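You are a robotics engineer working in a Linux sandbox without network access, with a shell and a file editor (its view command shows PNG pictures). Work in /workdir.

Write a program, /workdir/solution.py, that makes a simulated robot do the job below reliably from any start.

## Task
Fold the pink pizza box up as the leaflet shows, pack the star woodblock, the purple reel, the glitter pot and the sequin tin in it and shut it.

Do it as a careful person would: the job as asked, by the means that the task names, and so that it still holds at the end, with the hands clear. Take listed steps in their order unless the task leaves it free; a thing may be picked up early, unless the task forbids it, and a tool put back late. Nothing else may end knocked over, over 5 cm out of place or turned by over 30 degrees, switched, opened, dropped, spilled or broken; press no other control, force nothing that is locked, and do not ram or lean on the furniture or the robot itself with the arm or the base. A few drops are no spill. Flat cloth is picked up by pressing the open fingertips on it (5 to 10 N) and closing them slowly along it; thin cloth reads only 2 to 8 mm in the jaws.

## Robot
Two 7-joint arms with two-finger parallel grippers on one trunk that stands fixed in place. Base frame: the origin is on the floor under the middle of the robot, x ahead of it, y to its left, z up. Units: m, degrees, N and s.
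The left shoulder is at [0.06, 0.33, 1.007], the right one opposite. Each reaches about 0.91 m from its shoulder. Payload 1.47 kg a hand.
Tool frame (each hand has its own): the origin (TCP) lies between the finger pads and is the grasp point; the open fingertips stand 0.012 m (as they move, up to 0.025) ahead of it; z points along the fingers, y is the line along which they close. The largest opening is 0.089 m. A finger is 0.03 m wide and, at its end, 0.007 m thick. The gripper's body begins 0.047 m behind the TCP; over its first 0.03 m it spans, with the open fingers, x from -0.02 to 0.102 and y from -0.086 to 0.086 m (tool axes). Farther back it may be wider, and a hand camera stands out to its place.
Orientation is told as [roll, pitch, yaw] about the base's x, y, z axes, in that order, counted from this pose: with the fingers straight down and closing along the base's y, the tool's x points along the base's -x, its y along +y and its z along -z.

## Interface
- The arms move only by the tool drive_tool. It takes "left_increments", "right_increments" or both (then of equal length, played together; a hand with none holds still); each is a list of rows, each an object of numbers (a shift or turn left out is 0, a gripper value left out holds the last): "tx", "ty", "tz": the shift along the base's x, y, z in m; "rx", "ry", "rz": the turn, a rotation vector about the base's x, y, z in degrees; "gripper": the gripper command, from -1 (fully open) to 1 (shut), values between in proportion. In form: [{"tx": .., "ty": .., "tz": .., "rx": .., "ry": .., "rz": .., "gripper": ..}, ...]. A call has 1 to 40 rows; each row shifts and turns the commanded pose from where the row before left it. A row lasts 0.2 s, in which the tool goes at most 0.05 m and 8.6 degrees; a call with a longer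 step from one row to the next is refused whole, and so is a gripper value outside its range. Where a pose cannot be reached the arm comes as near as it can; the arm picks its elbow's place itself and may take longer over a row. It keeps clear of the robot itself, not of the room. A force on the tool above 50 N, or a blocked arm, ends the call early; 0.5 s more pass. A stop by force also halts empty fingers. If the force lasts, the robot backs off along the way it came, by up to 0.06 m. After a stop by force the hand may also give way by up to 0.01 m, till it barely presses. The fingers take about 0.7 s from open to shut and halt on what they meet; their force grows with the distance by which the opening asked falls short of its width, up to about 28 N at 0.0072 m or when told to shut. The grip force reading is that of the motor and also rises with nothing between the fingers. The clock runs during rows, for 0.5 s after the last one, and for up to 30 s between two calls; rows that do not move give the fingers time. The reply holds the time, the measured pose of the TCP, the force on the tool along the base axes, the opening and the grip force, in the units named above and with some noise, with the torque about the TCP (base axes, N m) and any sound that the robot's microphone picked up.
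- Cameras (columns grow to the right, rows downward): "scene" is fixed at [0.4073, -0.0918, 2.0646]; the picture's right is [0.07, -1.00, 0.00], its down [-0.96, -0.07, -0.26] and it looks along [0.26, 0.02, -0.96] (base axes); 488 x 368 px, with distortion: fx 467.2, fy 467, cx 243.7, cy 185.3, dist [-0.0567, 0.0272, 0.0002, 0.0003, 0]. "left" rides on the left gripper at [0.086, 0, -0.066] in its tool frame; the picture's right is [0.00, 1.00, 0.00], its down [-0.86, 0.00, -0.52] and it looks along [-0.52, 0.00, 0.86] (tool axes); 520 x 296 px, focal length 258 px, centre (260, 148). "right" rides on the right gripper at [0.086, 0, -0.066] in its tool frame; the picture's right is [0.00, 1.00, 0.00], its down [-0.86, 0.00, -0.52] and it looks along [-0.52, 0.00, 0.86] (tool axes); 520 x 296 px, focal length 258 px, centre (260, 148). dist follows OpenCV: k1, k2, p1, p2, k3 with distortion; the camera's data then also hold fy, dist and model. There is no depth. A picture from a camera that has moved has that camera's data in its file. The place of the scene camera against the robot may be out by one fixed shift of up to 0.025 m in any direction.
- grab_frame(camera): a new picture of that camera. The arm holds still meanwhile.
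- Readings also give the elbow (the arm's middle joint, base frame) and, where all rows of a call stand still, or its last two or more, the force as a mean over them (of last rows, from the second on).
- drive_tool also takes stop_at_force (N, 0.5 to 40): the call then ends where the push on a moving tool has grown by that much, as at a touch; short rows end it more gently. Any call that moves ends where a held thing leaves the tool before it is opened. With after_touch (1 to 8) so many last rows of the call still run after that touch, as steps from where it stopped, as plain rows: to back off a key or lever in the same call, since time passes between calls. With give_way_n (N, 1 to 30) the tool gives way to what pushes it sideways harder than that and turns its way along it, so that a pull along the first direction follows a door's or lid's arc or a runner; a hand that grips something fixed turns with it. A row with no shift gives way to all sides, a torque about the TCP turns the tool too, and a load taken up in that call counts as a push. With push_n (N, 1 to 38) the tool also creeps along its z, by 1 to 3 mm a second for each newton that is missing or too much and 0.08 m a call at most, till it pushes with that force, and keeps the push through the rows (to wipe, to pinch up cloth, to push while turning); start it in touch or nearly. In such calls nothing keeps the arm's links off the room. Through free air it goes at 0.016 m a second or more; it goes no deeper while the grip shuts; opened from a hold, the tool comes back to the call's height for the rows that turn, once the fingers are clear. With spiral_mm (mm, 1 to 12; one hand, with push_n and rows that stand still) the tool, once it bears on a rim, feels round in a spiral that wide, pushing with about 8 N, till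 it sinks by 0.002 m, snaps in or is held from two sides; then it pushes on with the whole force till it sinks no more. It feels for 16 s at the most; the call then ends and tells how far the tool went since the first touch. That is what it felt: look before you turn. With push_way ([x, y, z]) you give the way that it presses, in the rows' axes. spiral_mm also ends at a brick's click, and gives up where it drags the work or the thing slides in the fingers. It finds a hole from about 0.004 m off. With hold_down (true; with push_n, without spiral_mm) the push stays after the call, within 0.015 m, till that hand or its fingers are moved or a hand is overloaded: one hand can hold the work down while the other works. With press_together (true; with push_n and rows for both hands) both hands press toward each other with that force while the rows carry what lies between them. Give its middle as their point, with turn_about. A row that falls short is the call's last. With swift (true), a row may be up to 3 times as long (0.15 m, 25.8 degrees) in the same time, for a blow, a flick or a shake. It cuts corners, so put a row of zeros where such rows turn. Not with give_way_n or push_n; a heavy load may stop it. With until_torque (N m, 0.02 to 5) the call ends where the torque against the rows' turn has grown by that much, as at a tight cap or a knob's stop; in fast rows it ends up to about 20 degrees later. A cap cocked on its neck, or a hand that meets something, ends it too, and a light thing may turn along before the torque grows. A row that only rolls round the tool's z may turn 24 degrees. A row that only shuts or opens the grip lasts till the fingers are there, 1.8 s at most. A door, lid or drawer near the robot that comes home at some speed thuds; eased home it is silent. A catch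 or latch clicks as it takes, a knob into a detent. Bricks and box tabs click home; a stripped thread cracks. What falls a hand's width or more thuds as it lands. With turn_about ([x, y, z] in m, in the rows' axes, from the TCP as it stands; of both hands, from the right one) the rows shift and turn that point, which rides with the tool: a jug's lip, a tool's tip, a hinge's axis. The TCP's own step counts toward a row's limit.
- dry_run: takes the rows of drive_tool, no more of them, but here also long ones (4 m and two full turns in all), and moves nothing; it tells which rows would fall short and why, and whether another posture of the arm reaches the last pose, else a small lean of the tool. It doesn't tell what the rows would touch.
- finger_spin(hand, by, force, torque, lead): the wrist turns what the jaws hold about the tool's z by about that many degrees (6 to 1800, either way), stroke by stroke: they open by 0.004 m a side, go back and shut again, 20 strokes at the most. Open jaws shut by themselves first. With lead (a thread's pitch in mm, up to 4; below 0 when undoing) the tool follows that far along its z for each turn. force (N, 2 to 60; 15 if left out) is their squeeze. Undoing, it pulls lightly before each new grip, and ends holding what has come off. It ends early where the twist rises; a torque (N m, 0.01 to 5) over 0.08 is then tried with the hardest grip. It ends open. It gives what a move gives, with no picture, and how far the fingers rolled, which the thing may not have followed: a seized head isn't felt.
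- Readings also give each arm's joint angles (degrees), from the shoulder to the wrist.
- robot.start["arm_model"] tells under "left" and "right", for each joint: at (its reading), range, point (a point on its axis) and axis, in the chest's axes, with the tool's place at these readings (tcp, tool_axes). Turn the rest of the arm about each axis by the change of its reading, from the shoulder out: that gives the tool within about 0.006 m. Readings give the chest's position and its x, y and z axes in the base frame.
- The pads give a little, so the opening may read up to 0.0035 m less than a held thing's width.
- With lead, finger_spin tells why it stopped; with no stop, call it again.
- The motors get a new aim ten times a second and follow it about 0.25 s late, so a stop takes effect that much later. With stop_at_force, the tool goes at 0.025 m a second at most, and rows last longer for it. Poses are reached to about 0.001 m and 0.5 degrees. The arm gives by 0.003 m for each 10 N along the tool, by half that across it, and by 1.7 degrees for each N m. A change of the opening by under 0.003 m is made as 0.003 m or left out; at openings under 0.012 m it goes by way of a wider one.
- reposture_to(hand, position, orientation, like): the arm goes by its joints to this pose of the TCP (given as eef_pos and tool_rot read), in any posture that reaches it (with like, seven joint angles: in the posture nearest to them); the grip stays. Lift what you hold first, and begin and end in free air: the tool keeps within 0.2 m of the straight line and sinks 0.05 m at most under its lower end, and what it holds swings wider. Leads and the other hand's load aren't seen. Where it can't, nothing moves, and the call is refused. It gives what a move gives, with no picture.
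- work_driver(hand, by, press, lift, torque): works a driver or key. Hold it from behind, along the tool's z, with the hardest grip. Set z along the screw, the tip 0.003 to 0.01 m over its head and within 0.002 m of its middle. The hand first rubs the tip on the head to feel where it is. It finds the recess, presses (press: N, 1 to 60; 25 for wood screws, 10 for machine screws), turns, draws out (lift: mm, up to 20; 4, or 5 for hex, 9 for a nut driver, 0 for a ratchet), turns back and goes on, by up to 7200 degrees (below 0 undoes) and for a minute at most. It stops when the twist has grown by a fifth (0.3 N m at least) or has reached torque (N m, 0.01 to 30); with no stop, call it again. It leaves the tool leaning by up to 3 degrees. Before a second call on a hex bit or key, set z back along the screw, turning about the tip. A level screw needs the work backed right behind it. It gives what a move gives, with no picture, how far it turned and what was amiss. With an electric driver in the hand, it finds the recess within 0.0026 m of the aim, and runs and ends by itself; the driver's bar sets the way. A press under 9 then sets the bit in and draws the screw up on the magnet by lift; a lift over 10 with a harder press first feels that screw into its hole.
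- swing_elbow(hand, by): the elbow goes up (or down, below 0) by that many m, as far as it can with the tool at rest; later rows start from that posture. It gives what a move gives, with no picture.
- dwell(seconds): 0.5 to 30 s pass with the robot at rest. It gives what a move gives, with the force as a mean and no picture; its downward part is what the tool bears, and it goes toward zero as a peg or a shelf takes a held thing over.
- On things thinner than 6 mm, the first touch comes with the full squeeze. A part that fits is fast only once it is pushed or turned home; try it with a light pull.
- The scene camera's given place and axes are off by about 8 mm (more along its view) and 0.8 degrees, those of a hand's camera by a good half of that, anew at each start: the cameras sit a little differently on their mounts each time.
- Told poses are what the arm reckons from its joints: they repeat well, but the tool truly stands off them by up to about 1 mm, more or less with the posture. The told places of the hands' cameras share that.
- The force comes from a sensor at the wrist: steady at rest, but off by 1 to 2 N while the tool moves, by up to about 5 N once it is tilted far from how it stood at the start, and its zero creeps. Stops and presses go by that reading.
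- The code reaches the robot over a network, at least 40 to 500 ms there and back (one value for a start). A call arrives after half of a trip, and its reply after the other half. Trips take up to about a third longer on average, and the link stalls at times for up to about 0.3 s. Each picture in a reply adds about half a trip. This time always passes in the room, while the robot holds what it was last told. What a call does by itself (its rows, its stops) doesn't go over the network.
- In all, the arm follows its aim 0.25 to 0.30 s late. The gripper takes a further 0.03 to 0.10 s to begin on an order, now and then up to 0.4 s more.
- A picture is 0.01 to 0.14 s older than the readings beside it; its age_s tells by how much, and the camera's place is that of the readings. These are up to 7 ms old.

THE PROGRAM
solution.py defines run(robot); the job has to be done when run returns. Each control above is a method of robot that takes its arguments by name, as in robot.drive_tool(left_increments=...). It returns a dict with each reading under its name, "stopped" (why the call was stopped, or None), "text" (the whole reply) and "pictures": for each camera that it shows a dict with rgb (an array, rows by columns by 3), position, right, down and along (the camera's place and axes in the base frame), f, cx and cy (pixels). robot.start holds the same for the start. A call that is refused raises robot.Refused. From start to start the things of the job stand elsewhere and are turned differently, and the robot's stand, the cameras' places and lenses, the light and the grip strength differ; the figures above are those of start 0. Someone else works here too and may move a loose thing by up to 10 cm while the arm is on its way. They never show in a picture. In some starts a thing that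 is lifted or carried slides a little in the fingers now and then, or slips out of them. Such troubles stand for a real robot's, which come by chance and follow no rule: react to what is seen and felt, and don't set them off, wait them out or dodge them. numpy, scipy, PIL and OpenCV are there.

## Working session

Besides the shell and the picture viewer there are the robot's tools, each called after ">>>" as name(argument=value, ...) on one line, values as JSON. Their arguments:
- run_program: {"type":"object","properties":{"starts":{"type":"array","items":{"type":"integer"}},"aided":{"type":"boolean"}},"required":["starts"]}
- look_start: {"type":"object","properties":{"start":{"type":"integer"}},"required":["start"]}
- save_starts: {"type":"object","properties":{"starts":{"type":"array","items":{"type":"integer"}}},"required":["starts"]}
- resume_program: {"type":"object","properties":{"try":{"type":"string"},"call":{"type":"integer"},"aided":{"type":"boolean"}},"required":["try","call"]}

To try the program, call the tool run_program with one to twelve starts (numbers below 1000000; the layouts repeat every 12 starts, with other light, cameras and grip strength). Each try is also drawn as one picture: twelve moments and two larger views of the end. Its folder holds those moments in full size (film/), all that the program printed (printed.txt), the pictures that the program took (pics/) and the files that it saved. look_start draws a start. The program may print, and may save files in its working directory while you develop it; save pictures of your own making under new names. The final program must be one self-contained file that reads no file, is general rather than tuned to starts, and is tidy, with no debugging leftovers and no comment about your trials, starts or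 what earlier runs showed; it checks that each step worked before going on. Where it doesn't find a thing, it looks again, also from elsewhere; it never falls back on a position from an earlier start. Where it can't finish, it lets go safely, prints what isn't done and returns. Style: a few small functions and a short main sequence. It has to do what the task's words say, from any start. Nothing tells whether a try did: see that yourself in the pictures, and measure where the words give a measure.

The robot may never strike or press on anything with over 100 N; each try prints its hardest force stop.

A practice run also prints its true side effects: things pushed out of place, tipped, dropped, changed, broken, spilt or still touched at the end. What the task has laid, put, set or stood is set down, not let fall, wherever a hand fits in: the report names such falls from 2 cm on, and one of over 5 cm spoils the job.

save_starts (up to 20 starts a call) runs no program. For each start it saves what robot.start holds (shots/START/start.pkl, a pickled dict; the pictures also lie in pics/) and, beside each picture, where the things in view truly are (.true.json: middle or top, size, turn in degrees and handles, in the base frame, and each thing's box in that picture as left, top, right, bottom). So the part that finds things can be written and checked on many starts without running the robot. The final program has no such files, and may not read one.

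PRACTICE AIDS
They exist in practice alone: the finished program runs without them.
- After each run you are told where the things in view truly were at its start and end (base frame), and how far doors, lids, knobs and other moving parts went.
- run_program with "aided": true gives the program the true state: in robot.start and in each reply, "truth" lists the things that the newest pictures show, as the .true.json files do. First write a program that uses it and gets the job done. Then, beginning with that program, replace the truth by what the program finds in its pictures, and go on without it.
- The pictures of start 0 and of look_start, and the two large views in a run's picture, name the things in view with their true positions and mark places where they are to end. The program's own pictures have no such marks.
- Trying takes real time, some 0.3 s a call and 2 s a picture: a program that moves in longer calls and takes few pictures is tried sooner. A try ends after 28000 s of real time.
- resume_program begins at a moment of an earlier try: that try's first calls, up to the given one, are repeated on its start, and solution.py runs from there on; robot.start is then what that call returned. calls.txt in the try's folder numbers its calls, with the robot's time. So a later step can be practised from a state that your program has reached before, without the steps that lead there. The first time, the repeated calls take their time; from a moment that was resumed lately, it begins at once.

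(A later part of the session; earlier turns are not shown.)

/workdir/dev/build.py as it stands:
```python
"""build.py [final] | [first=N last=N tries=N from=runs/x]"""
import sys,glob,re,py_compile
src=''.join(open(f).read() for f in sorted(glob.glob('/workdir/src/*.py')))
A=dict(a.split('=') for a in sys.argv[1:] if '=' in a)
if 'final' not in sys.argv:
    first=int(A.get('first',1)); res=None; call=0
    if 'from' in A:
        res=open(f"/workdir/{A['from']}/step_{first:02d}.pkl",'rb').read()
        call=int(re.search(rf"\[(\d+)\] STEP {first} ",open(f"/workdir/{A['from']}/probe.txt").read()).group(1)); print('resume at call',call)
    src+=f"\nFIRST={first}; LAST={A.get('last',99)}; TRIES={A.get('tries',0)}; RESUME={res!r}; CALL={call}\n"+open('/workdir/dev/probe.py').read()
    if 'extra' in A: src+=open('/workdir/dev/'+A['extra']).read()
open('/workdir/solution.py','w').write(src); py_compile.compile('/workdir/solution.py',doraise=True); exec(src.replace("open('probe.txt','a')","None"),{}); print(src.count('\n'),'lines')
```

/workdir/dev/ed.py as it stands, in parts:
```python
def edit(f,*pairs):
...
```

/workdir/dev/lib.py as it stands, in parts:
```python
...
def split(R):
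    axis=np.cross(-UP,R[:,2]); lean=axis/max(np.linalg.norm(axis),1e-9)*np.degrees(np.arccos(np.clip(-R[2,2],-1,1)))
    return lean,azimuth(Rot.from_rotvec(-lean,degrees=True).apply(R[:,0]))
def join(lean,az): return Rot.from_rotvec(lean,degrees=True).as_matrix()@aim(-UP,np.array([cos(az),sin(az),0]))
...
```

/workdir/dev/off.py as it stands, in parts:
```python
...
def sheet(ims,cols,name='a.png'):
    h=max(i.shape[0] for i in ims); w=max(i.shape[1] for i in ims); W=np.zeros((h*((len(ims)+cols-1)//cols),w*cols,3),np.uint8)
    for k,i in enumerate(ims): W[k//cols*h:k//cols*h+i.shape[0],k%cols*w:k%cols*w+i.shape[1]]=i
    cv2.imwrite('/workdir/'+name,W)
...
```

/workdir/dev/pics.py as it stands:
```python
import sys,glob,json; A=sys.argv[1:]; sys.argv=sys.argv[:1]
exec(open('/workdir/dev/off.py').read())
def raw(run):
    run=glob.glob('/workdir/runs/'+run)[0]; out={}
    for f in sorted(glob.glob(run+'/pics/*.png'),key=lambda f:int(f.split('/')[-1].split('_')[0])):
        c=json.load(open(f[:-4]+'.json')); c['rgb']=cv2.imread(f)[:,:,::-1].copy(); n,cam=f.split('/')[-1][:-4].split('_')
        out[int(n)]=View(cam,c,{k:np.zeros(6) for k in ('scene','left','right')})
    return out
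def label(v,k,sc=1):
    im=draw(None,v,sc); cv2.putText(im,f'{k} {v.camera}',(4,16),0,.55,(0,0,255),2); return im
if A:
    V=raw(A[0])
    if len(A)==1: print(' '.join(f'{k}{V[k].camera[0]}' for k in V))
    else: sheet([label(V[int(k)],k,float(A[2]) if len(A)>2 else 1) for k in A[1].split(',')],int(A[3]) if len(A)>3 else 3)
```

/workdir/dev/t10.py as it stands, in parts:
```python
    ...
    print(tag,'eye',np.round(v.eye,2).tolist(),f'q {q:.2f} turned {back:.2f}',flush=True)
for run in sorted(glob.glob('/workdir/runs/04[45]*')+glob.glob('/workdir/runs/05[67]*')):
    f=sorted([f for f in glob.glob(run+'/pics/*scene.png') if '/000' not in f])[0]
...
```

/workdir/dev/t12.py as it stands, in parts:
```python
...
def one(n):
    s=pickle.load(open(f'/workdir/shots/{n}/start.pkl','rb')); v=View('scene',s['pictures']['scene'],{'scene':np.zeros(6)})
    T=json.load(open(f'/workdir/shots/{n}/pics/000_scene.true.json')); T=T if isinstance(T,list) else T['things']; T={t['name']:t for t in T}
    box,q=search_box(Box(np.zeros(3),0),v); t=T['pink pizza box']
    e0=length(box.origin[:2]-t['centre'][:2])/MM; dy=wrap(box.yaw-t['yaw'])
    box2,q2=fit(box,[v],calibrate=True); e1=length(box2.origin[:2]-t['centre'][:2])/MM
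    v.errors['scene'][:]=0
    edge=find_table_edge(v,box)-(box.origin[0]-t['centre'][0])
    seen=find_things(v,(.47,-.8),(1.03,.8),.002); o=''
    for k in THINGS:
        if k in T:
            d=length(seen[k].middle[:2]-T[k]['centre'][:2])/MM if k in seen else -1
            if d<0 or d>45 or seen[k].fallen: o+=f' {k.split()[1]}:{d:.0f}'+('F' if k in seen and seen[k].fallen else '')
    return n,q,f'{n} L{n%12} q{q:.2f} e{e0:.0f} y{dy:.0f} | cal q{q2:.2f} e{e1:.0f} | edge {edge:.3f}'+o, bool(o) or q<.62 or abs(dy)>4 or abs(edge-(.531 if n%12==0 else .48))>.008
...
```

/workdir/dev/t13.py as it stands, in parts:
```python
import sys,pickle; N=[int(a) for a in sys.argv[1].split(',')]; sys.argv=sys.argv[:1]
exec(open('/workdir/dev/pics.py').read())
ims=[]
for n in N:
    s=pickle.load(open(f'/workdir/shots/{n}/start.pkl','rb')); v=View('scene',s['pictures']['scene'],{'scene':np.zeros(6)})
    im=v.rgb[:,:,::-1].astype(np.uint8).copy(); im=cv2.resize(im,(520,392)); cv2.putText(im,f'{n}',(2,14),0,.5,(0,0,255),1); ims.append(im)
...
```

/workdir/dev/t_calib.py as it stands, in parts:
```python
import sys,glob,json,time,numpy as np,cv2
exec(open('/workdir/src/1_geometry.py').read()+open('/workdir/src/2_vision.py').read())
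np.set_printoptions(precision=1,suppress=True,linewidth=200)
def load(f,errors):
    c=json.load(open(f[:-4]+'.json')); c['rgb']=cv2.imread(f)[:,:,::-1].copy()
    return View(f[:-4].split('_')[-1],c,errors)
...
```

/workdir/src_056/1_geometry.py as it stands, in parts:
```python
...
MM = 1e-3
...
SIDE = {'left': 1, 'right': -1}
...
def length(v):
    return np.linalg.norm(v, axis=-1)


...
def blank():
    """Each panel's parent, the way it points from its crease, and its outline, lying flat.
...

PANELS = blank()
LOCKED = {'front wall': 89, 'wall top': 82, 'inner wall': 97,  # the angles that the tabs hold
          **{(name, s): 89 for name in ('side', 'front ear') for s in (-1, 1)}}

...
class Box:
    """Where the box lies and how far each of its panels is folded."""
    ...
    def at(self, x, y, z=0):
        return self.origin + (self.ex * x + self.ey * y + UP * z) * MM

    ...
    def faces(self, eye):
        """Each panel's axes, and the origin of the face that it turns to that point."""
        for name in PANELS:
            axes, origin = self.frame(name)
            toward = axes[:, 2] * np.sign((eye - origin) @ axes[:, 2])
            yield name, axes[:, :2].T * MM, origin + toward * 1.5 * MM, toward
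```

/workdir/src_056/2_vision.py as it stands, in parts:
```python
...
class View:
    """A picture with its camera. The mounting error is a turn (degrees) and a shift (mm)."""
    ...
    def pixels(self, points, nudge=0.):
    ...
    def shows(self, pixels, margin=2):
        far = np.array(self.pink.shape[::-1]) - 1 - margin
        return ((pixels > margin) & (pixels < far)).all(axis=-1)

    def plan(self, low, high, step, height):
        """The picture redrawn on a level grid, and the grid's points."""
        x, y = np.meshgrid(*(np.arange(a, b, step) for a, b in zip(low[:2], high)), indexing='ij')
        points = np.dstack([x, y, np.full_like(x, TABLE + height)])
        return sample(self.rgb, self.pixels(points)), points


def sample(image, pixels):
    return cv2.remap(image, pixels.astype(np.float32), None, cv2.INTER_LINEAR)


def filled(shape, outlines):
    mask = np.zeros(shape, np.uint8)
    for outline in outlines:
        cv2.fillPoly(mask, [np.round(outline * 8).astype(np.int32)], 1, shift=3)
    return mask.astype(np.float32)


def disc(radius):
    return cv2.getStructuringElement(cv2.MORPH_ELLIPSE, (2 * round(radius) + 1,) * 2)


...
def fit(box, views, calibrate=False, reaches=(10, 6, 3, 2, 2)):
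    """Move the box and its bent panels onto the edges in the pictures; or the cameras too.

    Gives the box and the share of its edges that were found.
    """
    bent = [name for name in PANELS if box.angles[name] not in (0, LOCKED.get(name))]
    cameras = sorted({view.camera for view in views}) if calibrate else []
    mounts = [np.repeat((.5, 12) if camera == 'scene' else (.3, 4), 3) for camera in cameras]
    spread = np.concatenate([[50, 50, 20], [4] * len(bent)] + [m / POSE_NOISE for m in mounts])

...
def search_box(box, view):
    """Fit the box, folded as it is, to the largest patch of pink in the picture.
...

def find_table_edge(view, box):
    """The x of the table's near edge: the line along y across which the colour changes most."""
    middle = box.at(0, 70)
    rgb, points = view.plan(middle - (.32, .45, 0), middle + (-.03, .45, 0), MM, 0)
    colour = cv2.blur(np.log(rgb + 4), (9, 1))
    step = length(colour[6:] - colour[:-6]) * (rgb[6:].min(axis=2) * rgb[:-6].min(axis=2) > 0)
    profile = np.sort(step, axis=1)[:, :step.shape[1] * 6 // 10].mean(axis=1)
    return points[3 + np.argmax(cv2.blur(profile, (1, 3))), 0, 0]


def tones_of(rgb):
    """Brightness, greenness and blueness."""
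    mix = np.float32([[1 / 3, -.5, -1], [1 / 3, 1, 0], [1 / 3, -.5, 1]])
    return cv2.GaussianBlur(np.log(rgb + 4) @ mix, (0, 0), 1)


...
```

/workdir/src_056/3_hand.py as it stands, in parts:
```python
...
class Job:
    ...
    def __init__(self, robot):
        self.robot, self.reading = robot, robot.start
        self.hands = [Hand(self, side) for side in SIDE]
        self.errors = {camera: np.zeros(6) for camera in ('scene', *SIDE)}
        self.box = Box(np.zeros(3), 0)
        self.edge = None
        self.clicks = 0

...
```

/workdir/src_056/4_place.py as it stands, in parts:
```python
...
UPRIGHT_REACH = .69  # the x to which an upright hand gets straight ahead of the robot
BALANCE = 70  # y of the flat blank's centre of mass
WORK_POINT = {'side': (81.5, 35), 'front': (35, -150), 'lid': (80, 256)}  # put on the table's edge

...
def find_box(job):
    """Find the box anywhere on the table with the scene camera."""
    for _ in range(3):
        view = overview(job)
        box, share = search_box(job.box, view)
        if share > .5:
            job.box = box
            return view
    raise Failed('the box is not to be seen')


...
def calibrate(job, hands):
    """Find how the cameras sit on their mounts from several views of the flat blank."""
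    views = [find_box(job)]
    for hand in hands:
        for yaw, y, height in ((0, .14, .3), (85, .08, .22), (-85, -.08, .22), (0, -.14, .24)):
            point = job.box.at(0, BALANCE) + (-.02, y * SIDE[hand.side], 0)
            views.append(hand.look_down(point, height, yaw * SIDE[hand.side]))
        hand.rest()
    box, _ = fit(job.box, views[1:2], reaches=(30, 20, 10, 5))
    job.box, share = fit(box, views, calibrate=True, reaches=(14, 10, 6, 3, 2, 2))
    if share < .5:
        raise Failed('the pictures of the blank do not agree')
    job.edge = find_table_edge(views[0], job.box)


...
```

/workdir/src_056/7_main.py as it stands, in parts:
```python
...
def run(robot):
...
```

```bash
cd /workdir; cat > dev/e1.py <<'E'
exec(open('/workdir/dev/ed.py').read())
edit('2_vision.py', (('def find_table_edge','def tones_of'), ''))
E
cat dev/ed.py; cat > dev/t14.py <<'E'
import sys,pickle; sys.argv=sys.argv[:1]
exec(open('/workdir/dev/pics.py').read())
from multiprocessing import Pool
def edge2(views, box, dbg=False):
    middle, steps = box.at(0, 70), []
    for view in views:
        rgb, points = view.plan(middle - (.32, .45, 0), middle + (-.03, .45, 0), MM, 0)
        colour = cv2.blur(np.log(rgb + 4), (9, 1))
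        drawn = filled(view.pink.shape, [view.pixels(o + PANELS[n][2] @ a) for n, a, o, _ in box.faces(view.eye)])
        px=view.pixels(points)
        usable = cv2.erode(np.uint8(view.shows(px) & (sample(drawn,px)==0)), disc(8))
        steps.append(np.where(usable[3:-3], length(colour[6:] - colour[:-6]), np.nan))
    S=np.hstack(steps)
    profile = np.nan_to_num(np.nanpercentile(S, 40, axis=1))
    profile=cv2.blur(profile, (1, 3))[:,0]
    i=np.argmax(profile); second=max(np.r_[profile[:max(i-12,0)],profile[i+12:]])
    return points[3 + i, 0, 0], profile[i]/second
def one(n):
    s=pickle.load(open(f'/workdir/shots/{n}/start.pkl','rb')); v=View('scene',s['pictures']['scene'],{'scene':np.zeros(6)})
    T=json.load(open(f'/workdir/shots/{n}/pics/000_scene.true.json')); T=T if isinstance(T,list) else T['things']; T={t['name']:t for t in T}
    box,q=search_box(Box(np.zeros(3),0),v); t=T['pink pizza box']
    d=(box.origin[0]-t['centre'][0])+(.531 if n%12==0 else .48)
    e,r=edge2([v],box)
    return f'{n}:{(e-d)/MM:.0f}/{r:.1f}'
def two(run):
    V=raw(run.split('/')[-1]); K=list(V); err={k:np.zeros(6) for k in ('scene','left','right')}
    for v in V.values(): v.errors=err
    views=[V[k] for k in K[2:7]]
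    if views[0].camera!='scene' or any(v.camera=='scene' for v in views[1:]): return run+' ?'
    box,q=search_box(Box(np.zeros(3),0),views[0])
    box,_=fit(box,views[1:2],reaches=(30,20,10,5)); box,share=fit(box,views,calibrate=True,reaches=(14,10,6,3,2,2))
    return run[-11:]+f' old {find_table_edge(views[0],box):.4f} '+' '.join('%.4f/%.1f'%edge2(w,box) for w in (views[:1],views[1:],views))
import warnings; warnings.simplefilter('ignore')
with Pool(4) as p:
    print(' '.join(p.map(one,range(100,160))))
    print('\n'.join(p.map(two,sorted(glob.glob('/workdir/runs/04[45]*')+glob.glob('/workdir/runs/056*')))))
E
python3 dev/t14.py
```

```text
def edit(f,*pairs):
    p='/workdir/src/'+f; s=open(p).read()
    for a,b in pairs:
        if isinstance(a,tuple):
            i=s.index(a[0]); j=s.index(a[1],i) if a[1] else len(s); s=s[:i]+b+s[j:]
        else:
            assert s.count(a)==1,(f,a,s.count(a)); s=s.replace(a,b)
    open(p,'w').write(s)
100:3/2.7 101:-3/2.0 102:-1/5.0 103:-0/2.7 104:1/3.8 105:0/2.7 106:-6/1.4 107:-1/3.6 108:-2/1.8 109:-3/3.0 110:-3/1.4 111:-3/2.6 112:-5/1.6 113:72/1.1 114:-0/3.9 115:-2/2.2 116:-96/1.2 117:5/1.0 118:-1/2.7 119:-6/1.0 120:-1/3.1 121:0/4.4 122:-5/1.8 123:1/1.3 124:-5/3.2 125:-2/3.1 126:-8/1.2 127:-3/2.7 128:-4/3.3 129:-6/3.2 130:-5/4.3 131:-4/1.4 132:-9/2.6 133:-5/2.8 134:-6/3.1 135:-2/6.8 136:-3/3.0 137:-3/3.3 138:-3/2.1 139:-29/3.8 140:-0/4.7 141:-1/2.5 142:-8/5.2 143:-4/4.4 144:-1/2.3 145:1/6.2 146:-2/2.0 147:-7/4.4 148:3/7.3 149:-3/2.8 150:0/5.2 151:-1/2.7 152:-4/2.5 153:2/4.1 154:-0/3.7 155:-1/4.9 156:-7/4.0 157:0/4.7 158:-0/3.1 159:-1/2.6
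044_start12 old 0.5310 0.5310/5.5 0.5320/1.9 0.5320/4.6
044_start14 old 0.4839 0.4839/6.3 0.3759/1.6 0.4839/5.3
044_start15 old 0.4786 0.4786/2.2 0.4796/3.2 0.4796/3.2
044_start17 old 0.4821 0.4821/3.0 0.4811/2.0 0.4811/3.2
044_start18 old 0.4808 0.4808/4.9 0.4818/1.9 0.4808/5.6
044_start20 old 0.4797 0.4797/6.0 0.4827/4.1 0.4807/6.3
045_start12 old 0.5311 0.5321/5.5 0.5321/2.1 0.5321/4.6
045_start13 old 0.4822 0.4822/7.9 0.4802/2.5 0.4812/8.1
045_start16 old 0.4792 0.4802/2.2 0.3782/1.2 0.4802/3.8
045_start21 old 0.4830 0.4830/7.3 0.4830/2.7 0.4830/7.2
045_start22 old 0.4797 0.4797/4.7 0.4817/3.4 0.4807/4.9
045_start23 old 0.4798 0.4798/3.7 0.4818/6.7 0.4798/4.7
056_start24 old 0.5301 0.5301/5.4 0.5321/4.1 0.5311/5.9
056_start26 old 0.4817 0.4807/10.3 0.4827/2.0 0.4817/10.0
056_start27 old 0.4786 0.4786/4.1 0.4826/2.4 0.4816/2.5
056_start28 old 0.4781 0.4781/6.9 0.4781/1.8 0.4781/7.0
056_start31 old 0.4804 0.4804/6.2 0.4794/2.5 0.4794/5.9
056_start34 old 0.4796 0.4796/7.3 0.4816/3.9 0.4806/6.3
```

```bash
cd /workdir; cat > dev/t13.py <<'E'
import sys,pickle; N=[int(a) for a in sys.argv[1].split(',')]; sys.argv=sys.argv[:1]
exec(open('/workdir/dev/pics.py').read())
ims=[]
for n in N:
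  for cam in ('scene','left','right'):
    s=pickle.load(open(f'/workdir/shots/{n}/start.pkl','rb')); v=View(cam,s['pictures'][cam],{cam:np.zeros(6)})
    im=v.rgb[:,:,::-1].astype(np.uint8).copy(); im=cv2.resize(im,(480,300)); cv2.putText(im,f'{n}',(2,14),0,.5,(0,0,255),1); ims.append(im)
sheet(ims,3)
E
python3 dev/t13.py 113,117,119,126
```

```text
(no output)
```

View /workdir/a.png

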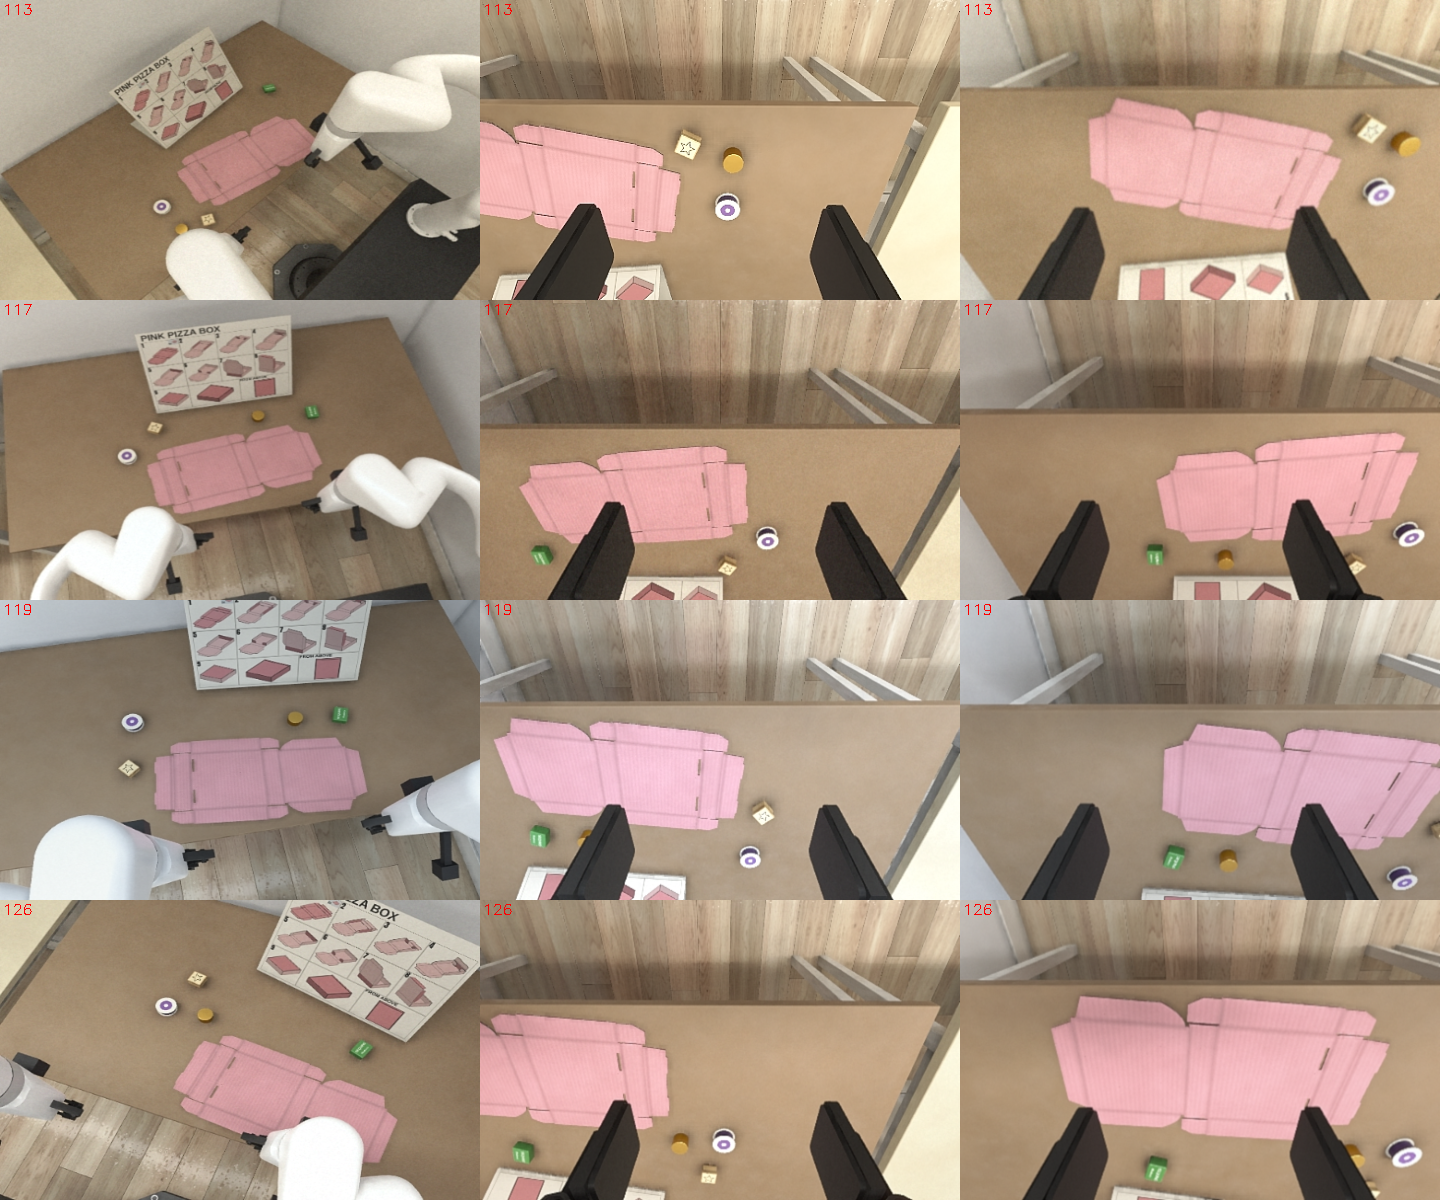

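```bash
cd /workdir; cat > dev/t14.py <<'E'
import sys,pickle; sys.argv=sys.argv[:1]
exec(open('/workdir/dev/pics.py').read())
from multiprocessing import Pool
def edge2(views, box):
    middle, profile = box.at(0, 70), 0
    for view in views:
        rgb, points = view.plan(middle - (.32, .45, 0), middle + (-.03, .45, 0), MM, 0)
        colour = cv2.blur(np.log(rgb + 4), (9, 1))
        shown = view.shows(view.pixels(points))
        step = (colour[6:] - colour[:-6]) * (shown[6:] & shown[:-6])[..., None]
        profile += length(np.median(step[:, shown.any(axis=0)], axis=1)).clip(0,CAP)
    profile=cv2.blur(profile, (1, 3))[:,0]
    i=np.argmax(profile); second=max(np.r_[profile[:max(i-16,0)],profile[i+16:]])
    return points[3 + i, 0, 0], profile[i]/second
CAP=9
def one(n):
    s=pickle.load(open(f'/workdir/shots/{n}/start.pkl','rb')); err={k:np.zeros(6) for k in ('scene','left','right')}
    V=[View(k,s['pictures'][k],err) for k in err]
    T=json.load(open(f'/workdir/shots/{n}/pics/000_scene.true.json')); T=T if isinstance(T,list) else T['things']; T={t['name']:t for t in T}
    t=T['pink pizza box']; box=Box(np.array(t['centre']),t['yaw'])
    box,q=fit(box,V,calibrate=True,reaches=(14,10,6,3,2,2))
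    d=(box.origin[0]-t['centre'][0])+(.531 if n%12==0 else .48)
    e,r=edge2(V,box)
    return f'{n}:{(e-d)/MM:.0f}/{r:.1f}'
def two(run):
    V=raw(run.split('/')[-1]); K=list(V); err={k:np.zeros(6) for k in ('scene','left','right')}
    for v in V.values(): v.errors=err
    S=[]
    for cam in ('left','right'):
        f=run+f'/pics/000_{cam}.png'; c=json.load(open(f[:-4]+'.json')); c['rgb']=cv2.imread(f)[:,:,::-1].copy(); S.append(View(cam,c,err))
    views=[V[k] for k in K[2:7]]
    if views[0].camera!='scene' or any(v.camera=='scene' for v in views[1:]): return run+' ?'
    box,q=search_box(Box(np.zeros(3),0),views[0])
    box,_=fit(box,views[1:2],reaches=(30,20,10,5)); box,share=fit(box,views,calibrate=True,reaches=(14,10,6,3,2,2))
    return run[-11:]+f' old {find_table_edge(views[0],box):.4f} '+' '.join('%.4f/%.1f'%edge2(w,box) for w in (views[1:],S,views[1:]+S,views+S))
import warnings; warnings.simplefilter('ignore')
with Pool(4) as p:
    print(' '.join(p.map(one,range(100,160))))
    print('\n'.join(p.map(two,sorted(glob.glob('/workdir/runs/04[45]*')+glob.glob('/workdir/runs/056*')))))
E
python3 dev/t14.py
```

```text
100:1/2.8 101:-3/2.6 102:-0/7.5 103:0/2.0 104:1/5.8 105:3/3.8 106:-2/5.1 107:-1/1.8 108:-0/5.7 109:-1/8.9 110:-0/2.8 111:-1/3.2 112:-1/3.3 113:-1/4.2 114:-0/6.9 115:-1/2.0 116:-0/5.5 117:1/6.5 118:2/4.2 119:-1/2.8 120:-1/3.8 121:0/7.5 122:0/2.6 123:-1/4.5 124:2/4.6 125:-1/3.0 126:1/4.6 127:-3/2.3 128:-1/3.8 129:-3/4.3 130:1/2.9 131:-1/3.1 132:-2/4.7 133:1/2.8 134:0/3.2 135:-1/3.8 136:-0/4.1 137:-0/6.3 138:-1/2.4 139:0/2.6 140:0/5.1 141:0/2.7 142:0/3.1 143:1/4.0 144:-3/5.1 145:-0/6.2 146:-1/5.1 147:-2/3.6 148:-162/nan 149:0/3.4 150:-1/4.2 151:-2/4.3 152:0/4.1 153:3/3.4 154:-0/5.2 155:-2/4.7 156:-1/6.4 157:1/3.6 158:1/3.1 159:-0/3.6
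044_start12 old 0.5310 0.5320/2.0 0.5290/4.2 0.5300/4.4 0.5300/5.2
044_start14 old 0.4839 0.4829/8.9 0.4789/2.6 0.4819/5.1 0.4819/5.4
044_start15 old 0.4786 0.4796/7.5 0.4786/2.9 0.4786/4.8 0.4786/4.9
044_start17 old 0.4821 0.4821/6.0 0.4801/2.6 0.4801/3.3 0.4801/3.3
044_start18 old 0.4808 0.4818/7.9 0.4818/2.2 0.4818/5.0 0.4818/5.1
044_start20 old 0.4797 0.4827/5.0 0.4747/3.9 0.4747/4.2 0.4747/4.2
045_start12 old 0.5311 0.5321/1.9 0.5291/4.4 0.5301/4.5 0.5301/5.1
045_start13 old 0.4822 0.4822/2.4 0.4792/4.7 0.4792/4.3 0.4802/4.5
045_start16 old 0.4792 0.4812/4.7 0.4772/5.0 0.4782/5.3 0.4782/5.1
045_start21 old 0.4830 0.4850/12.6 0.4820/5.5 0.4830/8.7 0.4830/9.0
045_start22 old 0.4797 0.4807/10.5 0.4737/2.2 0.4807/3.3 0.4807/4.5
045_start23 old 0.4798 0.4808/2.6 0.4788/3.0 0.4798/4.4 0.4798/5.0
056_start24 old 0.5301 0.5311/5.8 0.5311/3.4 0.5311/5.0 0.5311/5.0
056_start26 old 0.4817 0.4827/7.2 0.4787/6.7 0.4797/5.9 0.4797/6.2
056_start27 old 0.4786 0.4816/6.4 0.4816/5.4 0.4816/7.3 0.4816/7.5
056_start28 old 0.4781 0.4781/2.0 0.4781/3.8 0.4781/4.4 0.4781/5.2
056_start31 old 0.4804 0.4664/1.8 0.4764/2.9 0.4764/3.0 0.4774/3.1
056_start34 old 0.4796 0.4826/10.1 0.4796/5.1 0.4806/7.0 0.4806/7.2
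```

```bash
cd /workdir; cat > dev/e1.py <<'E'
exec(open('/workdir/dev/ed.py').read())
edit('2_vision.py', (('def find_table_edge','def tones_of'), '''def find_table_edge(views, box):
    """The x of the table's near edge: the line along y across which all views change colour."""
    middle, profile = box.at(0, BALANCE), 0
    for view in views:
        rgb, points = view.plan(middle - (.32, .45, 0), middle + (-.03, .45, 0), MM, 0)
        colour, shown = cv2.blur(np.log(rgb + 4), (9, 1)), view.shows(view.pixels(points))
        step = (colour[6:] - colour[:-6]) * (shown[6:] & shown[:-6])[..., None]
        if shown.any():
            profile += length(np.median(step[:, shown.any(axis=0)], axis=1))
    return points[3 + np.argmax(cv2.blur(profile, (1, 3))), 0, 0]


'''))
edit('1_geometry.py', ("PANELS = blank()\n", "PANELS = blank()\nBALANCE = 70  # y of the flat blank's centre of mass\n"))
edit('4_place.py', ("BALANCE = 70  # y of the flat blank's centre of mass\n", ""),
 ("    job.edge = find_table_edge(views[0], job.box)\n", "    job.edge = find_table_edge(views + job.first_views, job.box)\n"),
 ("        if share > .5:\n            job.box = box", "        if share > (.5 if job.edge else .4):  # less is found before the camera is calibrated\n            job.box = box"))
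edit('3_hand.py', ("        self.box = Box(np.zeros(3), 0)\n", "        self.first_views = [View(side, robot.start['pictures'][side], self.errors)\n                            for side in SIDE if side in robot.start['pictures']]\n        self.box = Box(np.zeros(3), 0)\n"))
E
python3 dev/e1.py; cat dev/probe.py; cat dev/dry.py | head -50
```

```text
# ======== development probe
import pickle as _pk, time as _tm
np.set_printoptions(precision=1, suppress=True, linewidth=200)
_S={'left side':'Ls','right side':'Rs','left front ear':'Lfe','right front ear':'Rfe','left back ear':'Lbe','right back ear':'Rbe','front wall':'fw','wall top':'top','inner wall':'in','back wall':'bw','lid':'lid','lid flap':'flap','left lid wing':'Lw','right lid wing':'Rw'}
_T={}; _N=[0]; _LOG=open('probe.txt','a'); _F={}
def _p(*a): print(f'[{_N[0]}]',*a,file=_LOG,flush=True)
def _short(job,n):
    if isinstance(n,tuple): n=('right ' if n[1]*job.box.mirror>0 else 'left ')+n[0].replace('wing','lid wing')
    return _S.get('lid flap' if n=='flap' else n)
_call=Job.call
def _c(self,control,**k):
    try: r=_call(self,control,**k)
    except Failed as e: _p('   >>',str(e)[:200]); raise
    _N[0]+=1
    if _N[0]>CALL+1000: raise SystemExit
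    print(f'#### [{_N[0]}]',control,{a:(len(b) if a.endswith('increments') else b) for a,b in k.items()},'\n'+r['text'],file=open('texts.txt','a'))
    _F.clear(); _F.update({t['name'].replace('pink pizza box ',''):t for t in r.get('truth') or []}); _T.update(_F)
    extra=[l for l in r['text'].split('\n') if not re.match(r'(left|right)(_| joints allow)|chest|time_s',l) and 'as much as was asked' not in l and not re.fullmatch(r'stops so far: \d+, the hardest at \d+ N',l)]
    if extra and control!='grab_frame': _p('   >>',' | '.join(extra)[:260])
    if control=='grab_frame': _pk.dump((dict(_F),vars(self.box),{c:e.copy() for c,e in self.errors.items()},self.edge),open(f'state_{_N[0]:03d}_{k["camera"]}.pkl','wb'))
    return r
Job.call=_c
def _state(job):
    b=job.box; t=_T.get('pink pizza box'); tr={_S[k]:v['now'] for k,v in _F.items() if k in _S}
    o=f"{b.origin[:2]/MM} {wrap(b.yaw):.1f}"+(f" err {np.r_[(b.origin-t['centre'])[:2]/MM,wrap(b.yaw-t['yaw'])]}" if t else '')
    return o+' '+' '.join(f"{_short(job,n)}={a:.0f}"+(f"/{tr[_short(job,n)]:.0f}" if _short(job,n) in tr else '') for n,a in b.angles.items() if n!='floor' and (a or abs(tr.get(_short(job,n),0))>2))
_Q=[0]; _fit=fit
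def fit(*a,**k):
    r=_fit(*a,**k); _Q[0]=r[1]; return r
def _wrap(name):
    f=globals()[name]
    def g(job,*a,**k):
        try: return f(job,*a,**k)
        finally: _p(' ',name,f'q{_Q[0]:.2f}',_state(job))
    globals()[name]=g
for _n in ('inspect','calibrate'): _wrap(_n)
_attempt=attempt; _STEP=[0]
def attempt(job,what,step,*a,**k):
    _STEP[0]+=1
    if _STEP[0]<FIRST or _STEP[0]>LAST: return
    _p('STEP',_STEP[0],what,[x for x in a if not isinstance(x,Hand)],f"t={job.reading['time_s']:.0f}")
    _pk.dump((vars(job.box),job.errors,job.edge,[(h.asked,h.pressing,h.resting) for h in job.hands]),open(f'step_{_STEP[0]:02d}.pkl','wb'))
    def s(job,*a):
        try: return step(job,*a)
        except Failed as e:
            _p('!!!!',e,[job.reading[h.side+'_joint angles'] for h in job.hands if not h.resting]); raise
    return _attempt(job,what,s,*a,**({'tries':TRIES} if TRIES else k))
_pick=pick
def pick(job,hand,view,thing,*a):
    r=_pick(job,hand,view,thing,*a); _p('  pick',thing.name,'fallen'*bool(thing.fallen),hand.side,r[0][:2]/MM,f'yaw {r[1]:.0f} tilt {r[2]} w {hand.opening}'); return r
_carry=carry
def carry(hand,places,*a):
    _carry(hand,places,*a); _p('  carried to',places[-1][0][:2]/MM)
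_init=Job.__init__
def _i(self,robot):
    _init(self,robot)
    if RESUME:
        b,self.errors,self.edge,H=_pk.loads(RESUME); self.box=Box(b['origin'],b['yaw'],b['mirror'],b['angles']); _N[0]=CALL
        for h,s in zip(self.hands,H): h.asked,h.pressing,h.resting=s
Job.__init__=_i
import sys; sys.argv=sys.argv[:1]
exec(open('/workdir/dev/off.py').read())
class Rob:
    class Refused(Exception): pass
    def __init__(s):
        s.start={'text':'','stopped':None}; s.far={}
        for h in SIDE: s.put(h,np.array([.3,.42*SIDE[h],.98]),aim(-UP,heading(0))); s.start[h+'_opening']=0.; s.start[h+'_ft_force']=[0,0,0]; s.start[h+'_elbow']=[0,.33,1.3]
    def put(s,h,p,R):
        s.start[h+'_eef_pos']=p; s.start[h+'_tool_rot']=Rotation.from_matrix(R@FINGERS_DOWN).as_euler('xyz',degrees=True)
        w=(p-shoulder(h))@R-(0,0,WRIST_BEHIND); d=np.hypot(w[2],length(w[:2])-WRIST_ASIDE)
        a=s.far.get(h,(9,0)); s.far[h]=(min(a[0],d),max(a[1],d))
    def drive_tool(s,**k):
        for h in SIDE:
            for r in k.get(h+'_increments',[]):
                H=job.hands[list(SIDE).index(h)]
                s.put(h,H.position+[r.get(a,0) for a in ('tx','ty','tz')],turned([r.get(a,0) for a in ('rx','ry','rz')])@H.axes)
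                if 'gripper' in r: s.start[h+'_opening']=max((1-r['gripper'])/2*OPEN,.003)
        return s.start
    def reposture_to(s,hand,position,**k): s.put(hand,np.array(position),aim(-UP,heading(0))); return s.start
    def dwell(s,**k): return s.start
    def grab_frame(s,**k): return s.start
Job.view=lambda s,c:None
Hand.touch_down=lambda s,d=0:s.shift(-UP*.012)
def inspect(job,hand,y=BALANCE,height=.3,folds=()):
    f=dict(job.robot.far); hand.look_down(job.box.at(0,y)-(.02,0,0),height); job.robot.far=f
    return {**job.box.angles,'lid':92,'back wall':88}
def find_box(job): overview(job)
def require(*a): pass
Job.clicks=property(lambda s:0,lambda s,v:0)
def bring(job,stage): job.box=job.box.changed(way_to_work(job,stage))
for edge in (.45,.48,.531,.57):
    job=Job(Rob()); job.edge=edge; job.box=Box(np.array([.6,0,0]),180,1); out=[]
    def go(f,*a):
        job.robot.far={}
        try: f(job,*a)
        except Failed as e: out.append('!'+str(e)[:12])
        out.append(f"{f.__name__}{a[-1] if a and isinstance(a[-1],int) else ''}:"+'/'.join(f"{h[0]}{v[1]*1000:.0f}" for h,v in job.robot.far.items()))
    go(fold_side,1); go(turn_round,job.front_hand,0); job.box=Box(job.box.origin,0,1); go(fold_side,-1)
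    for s in (-1,1): go(fold_ear,'front ear',s)
    go(raise_front); go(lock_front); job.lid_hand.rest()
    for s in (-1,1): go(fold_ear,'back ear',s)
    go(raise_back); job.box.angles['back wall']=33
    for s in (-1,1,0): go(start_crease,s)
    go(finish_creases); job.box.angles.update({'back wall':28}); go(shut)
    print(edge,*out)
```

```bash
cd /workdir; cat > dev/e1.py <<'E'
exec(open('/workdir/dev/ed.py').read())
edit('3_hand.py', ("[View(side, robot.start['pictures'][side], self.errors)\n                            for side in SIDE if side in robot.start['pictures']]", "[View(camera, picture, self.errors)\n                            for camera, picture in robot.start['pictures'].items()]"))
E
python3 dev/e1.py; sed -i "s/s.start={'text':'','stopped':None}/s.start={'text':'','stopped':None,'pictures':{}}/" dev/dry.py
sed -i "s/edge=find_table_edge(v,box)-(box.origin\[0\]-t\['centre'\]\[0\])/edge=find_table_edge([View(k,p,{k:np.zeros(6)}) for k,p in s['pictures'].items()],box)/; s/find_things(v,(.47,-.8)/find_things(v,((.531 if n%12==0 else .48)+box.origin[0]-t['centre'][0],-.8)/" dev/t12.py; python3 dev/t12.py; python3 dev/dry.py; awk 'length>100' src/*.py
```

```text
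101 L5 q0.75 e11 y-1 | cal q0.75 e11 | edge 0.480 tin:-1 pot:-1
105 L9 q0.84 e31 y0 | cal q0.84 e31 | edge 0.479 tin:-1
109 L1 q0.76 e21 y-1 | cal q0.86 e6 | edge 0.470
113 L5 q0.80 e4 y-0 | cal q0.81 e7 | edge 0.478 pot:-1
116 L8 q0.90 e8 y0 | cal q0.90 e8 | edge 0.483 reel:-1
118 L10 q0.81 e6 y-0 | cal q0.82 e2 | edge 0.480 reel:-1
120 L0 q0.90 e13 y0 | cal q0.90 e13 | edge 0.520
126 L6 q0.55 e10 y2 | cal q0.68 e11 | edge 0.480
127 L7 q0.82 e14 y0 | cal q0.84 e11 | edge 0.471
137 L5 q0.88 e6 y-0 | cal q0.89 e6 | edge 0.469
139 L7 q0.35 e43 y-7 | cal q0.66 e16 | edge 0.485
142 L10 q0.58 e28 y1 | cal q0.83 e9 | edge 0.478
[35. 68. 72. 76. 77. 80. 81. 82. 84. 86. 87. 88. 89. 90. 90.]
0.45 fold_side1:r408/l437 !the blank di turn_round0:l615/r284 fold_side-1:r437/l408 fold_ear-1:l427/r345 fold_ear1:r507 raise_front:r316 !the tabs did lock_front:r442 fold_ear-1:r459/l458 fold_ear1:l596 raise_back:l463 start_crease-1:l331 start_crease1:l519 start_crease0:l515 finish_creases:l487/r500 shut:r451/l513
0.48 fold_side1:r428/l465 !the blank di turn_round0:l639/r284 fold_side-1:r465/l428 fold_ear-1:l453/r372 fold_ear1:r535 raise_front:r344 !the tabs did lock_front:r469 fold_ear-1:r485/l482 fold_ear1:l623 raise_back:l483 start_crease-1:l354 start_crease1:l548 start_crease0:l538 finish_creases:l517/r525 shut:r478/l537
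0.531 fold_side1:r465/l514 !the blank di turn_round0:l677/r284 fold_side-1:r514/l465 fold_ear-1:l499/r418 fold_ear1:r583 raise_front:r394 !the tabs did lock_front:r516 fold_ear-1:r531/l524 fold_ear1:l615 raise_back:l520 start_crease-1:l405 start_crease1:l597 start_crease0:l580 finish_creases:l567/r568 shut:r524/l579
0.57 fold_side1:r495/l551 !the blank di turn_round0:l677/r284 fold_side-1:r551/l495 fold_ear-1:l534/r455 fold_ear1:r620 raise_front:r432 !the tabs did lock_front:r553 fold_ear-1:r566/l557 fold_ear1:l650 raise_back:l550 start_crease-1:l444 start_crease1:l635 start_crease0:l613 finish_creases:l606/r602 shut:r560/l612
```

```bash
cd /workdir; python3 dev/build.py final; rm -rf src_058; cp -r src src_058; md5sum solution.py
```

```text
1435 lines
d5c7e839f3ec8091826037d58ab85b10  solution.py
```

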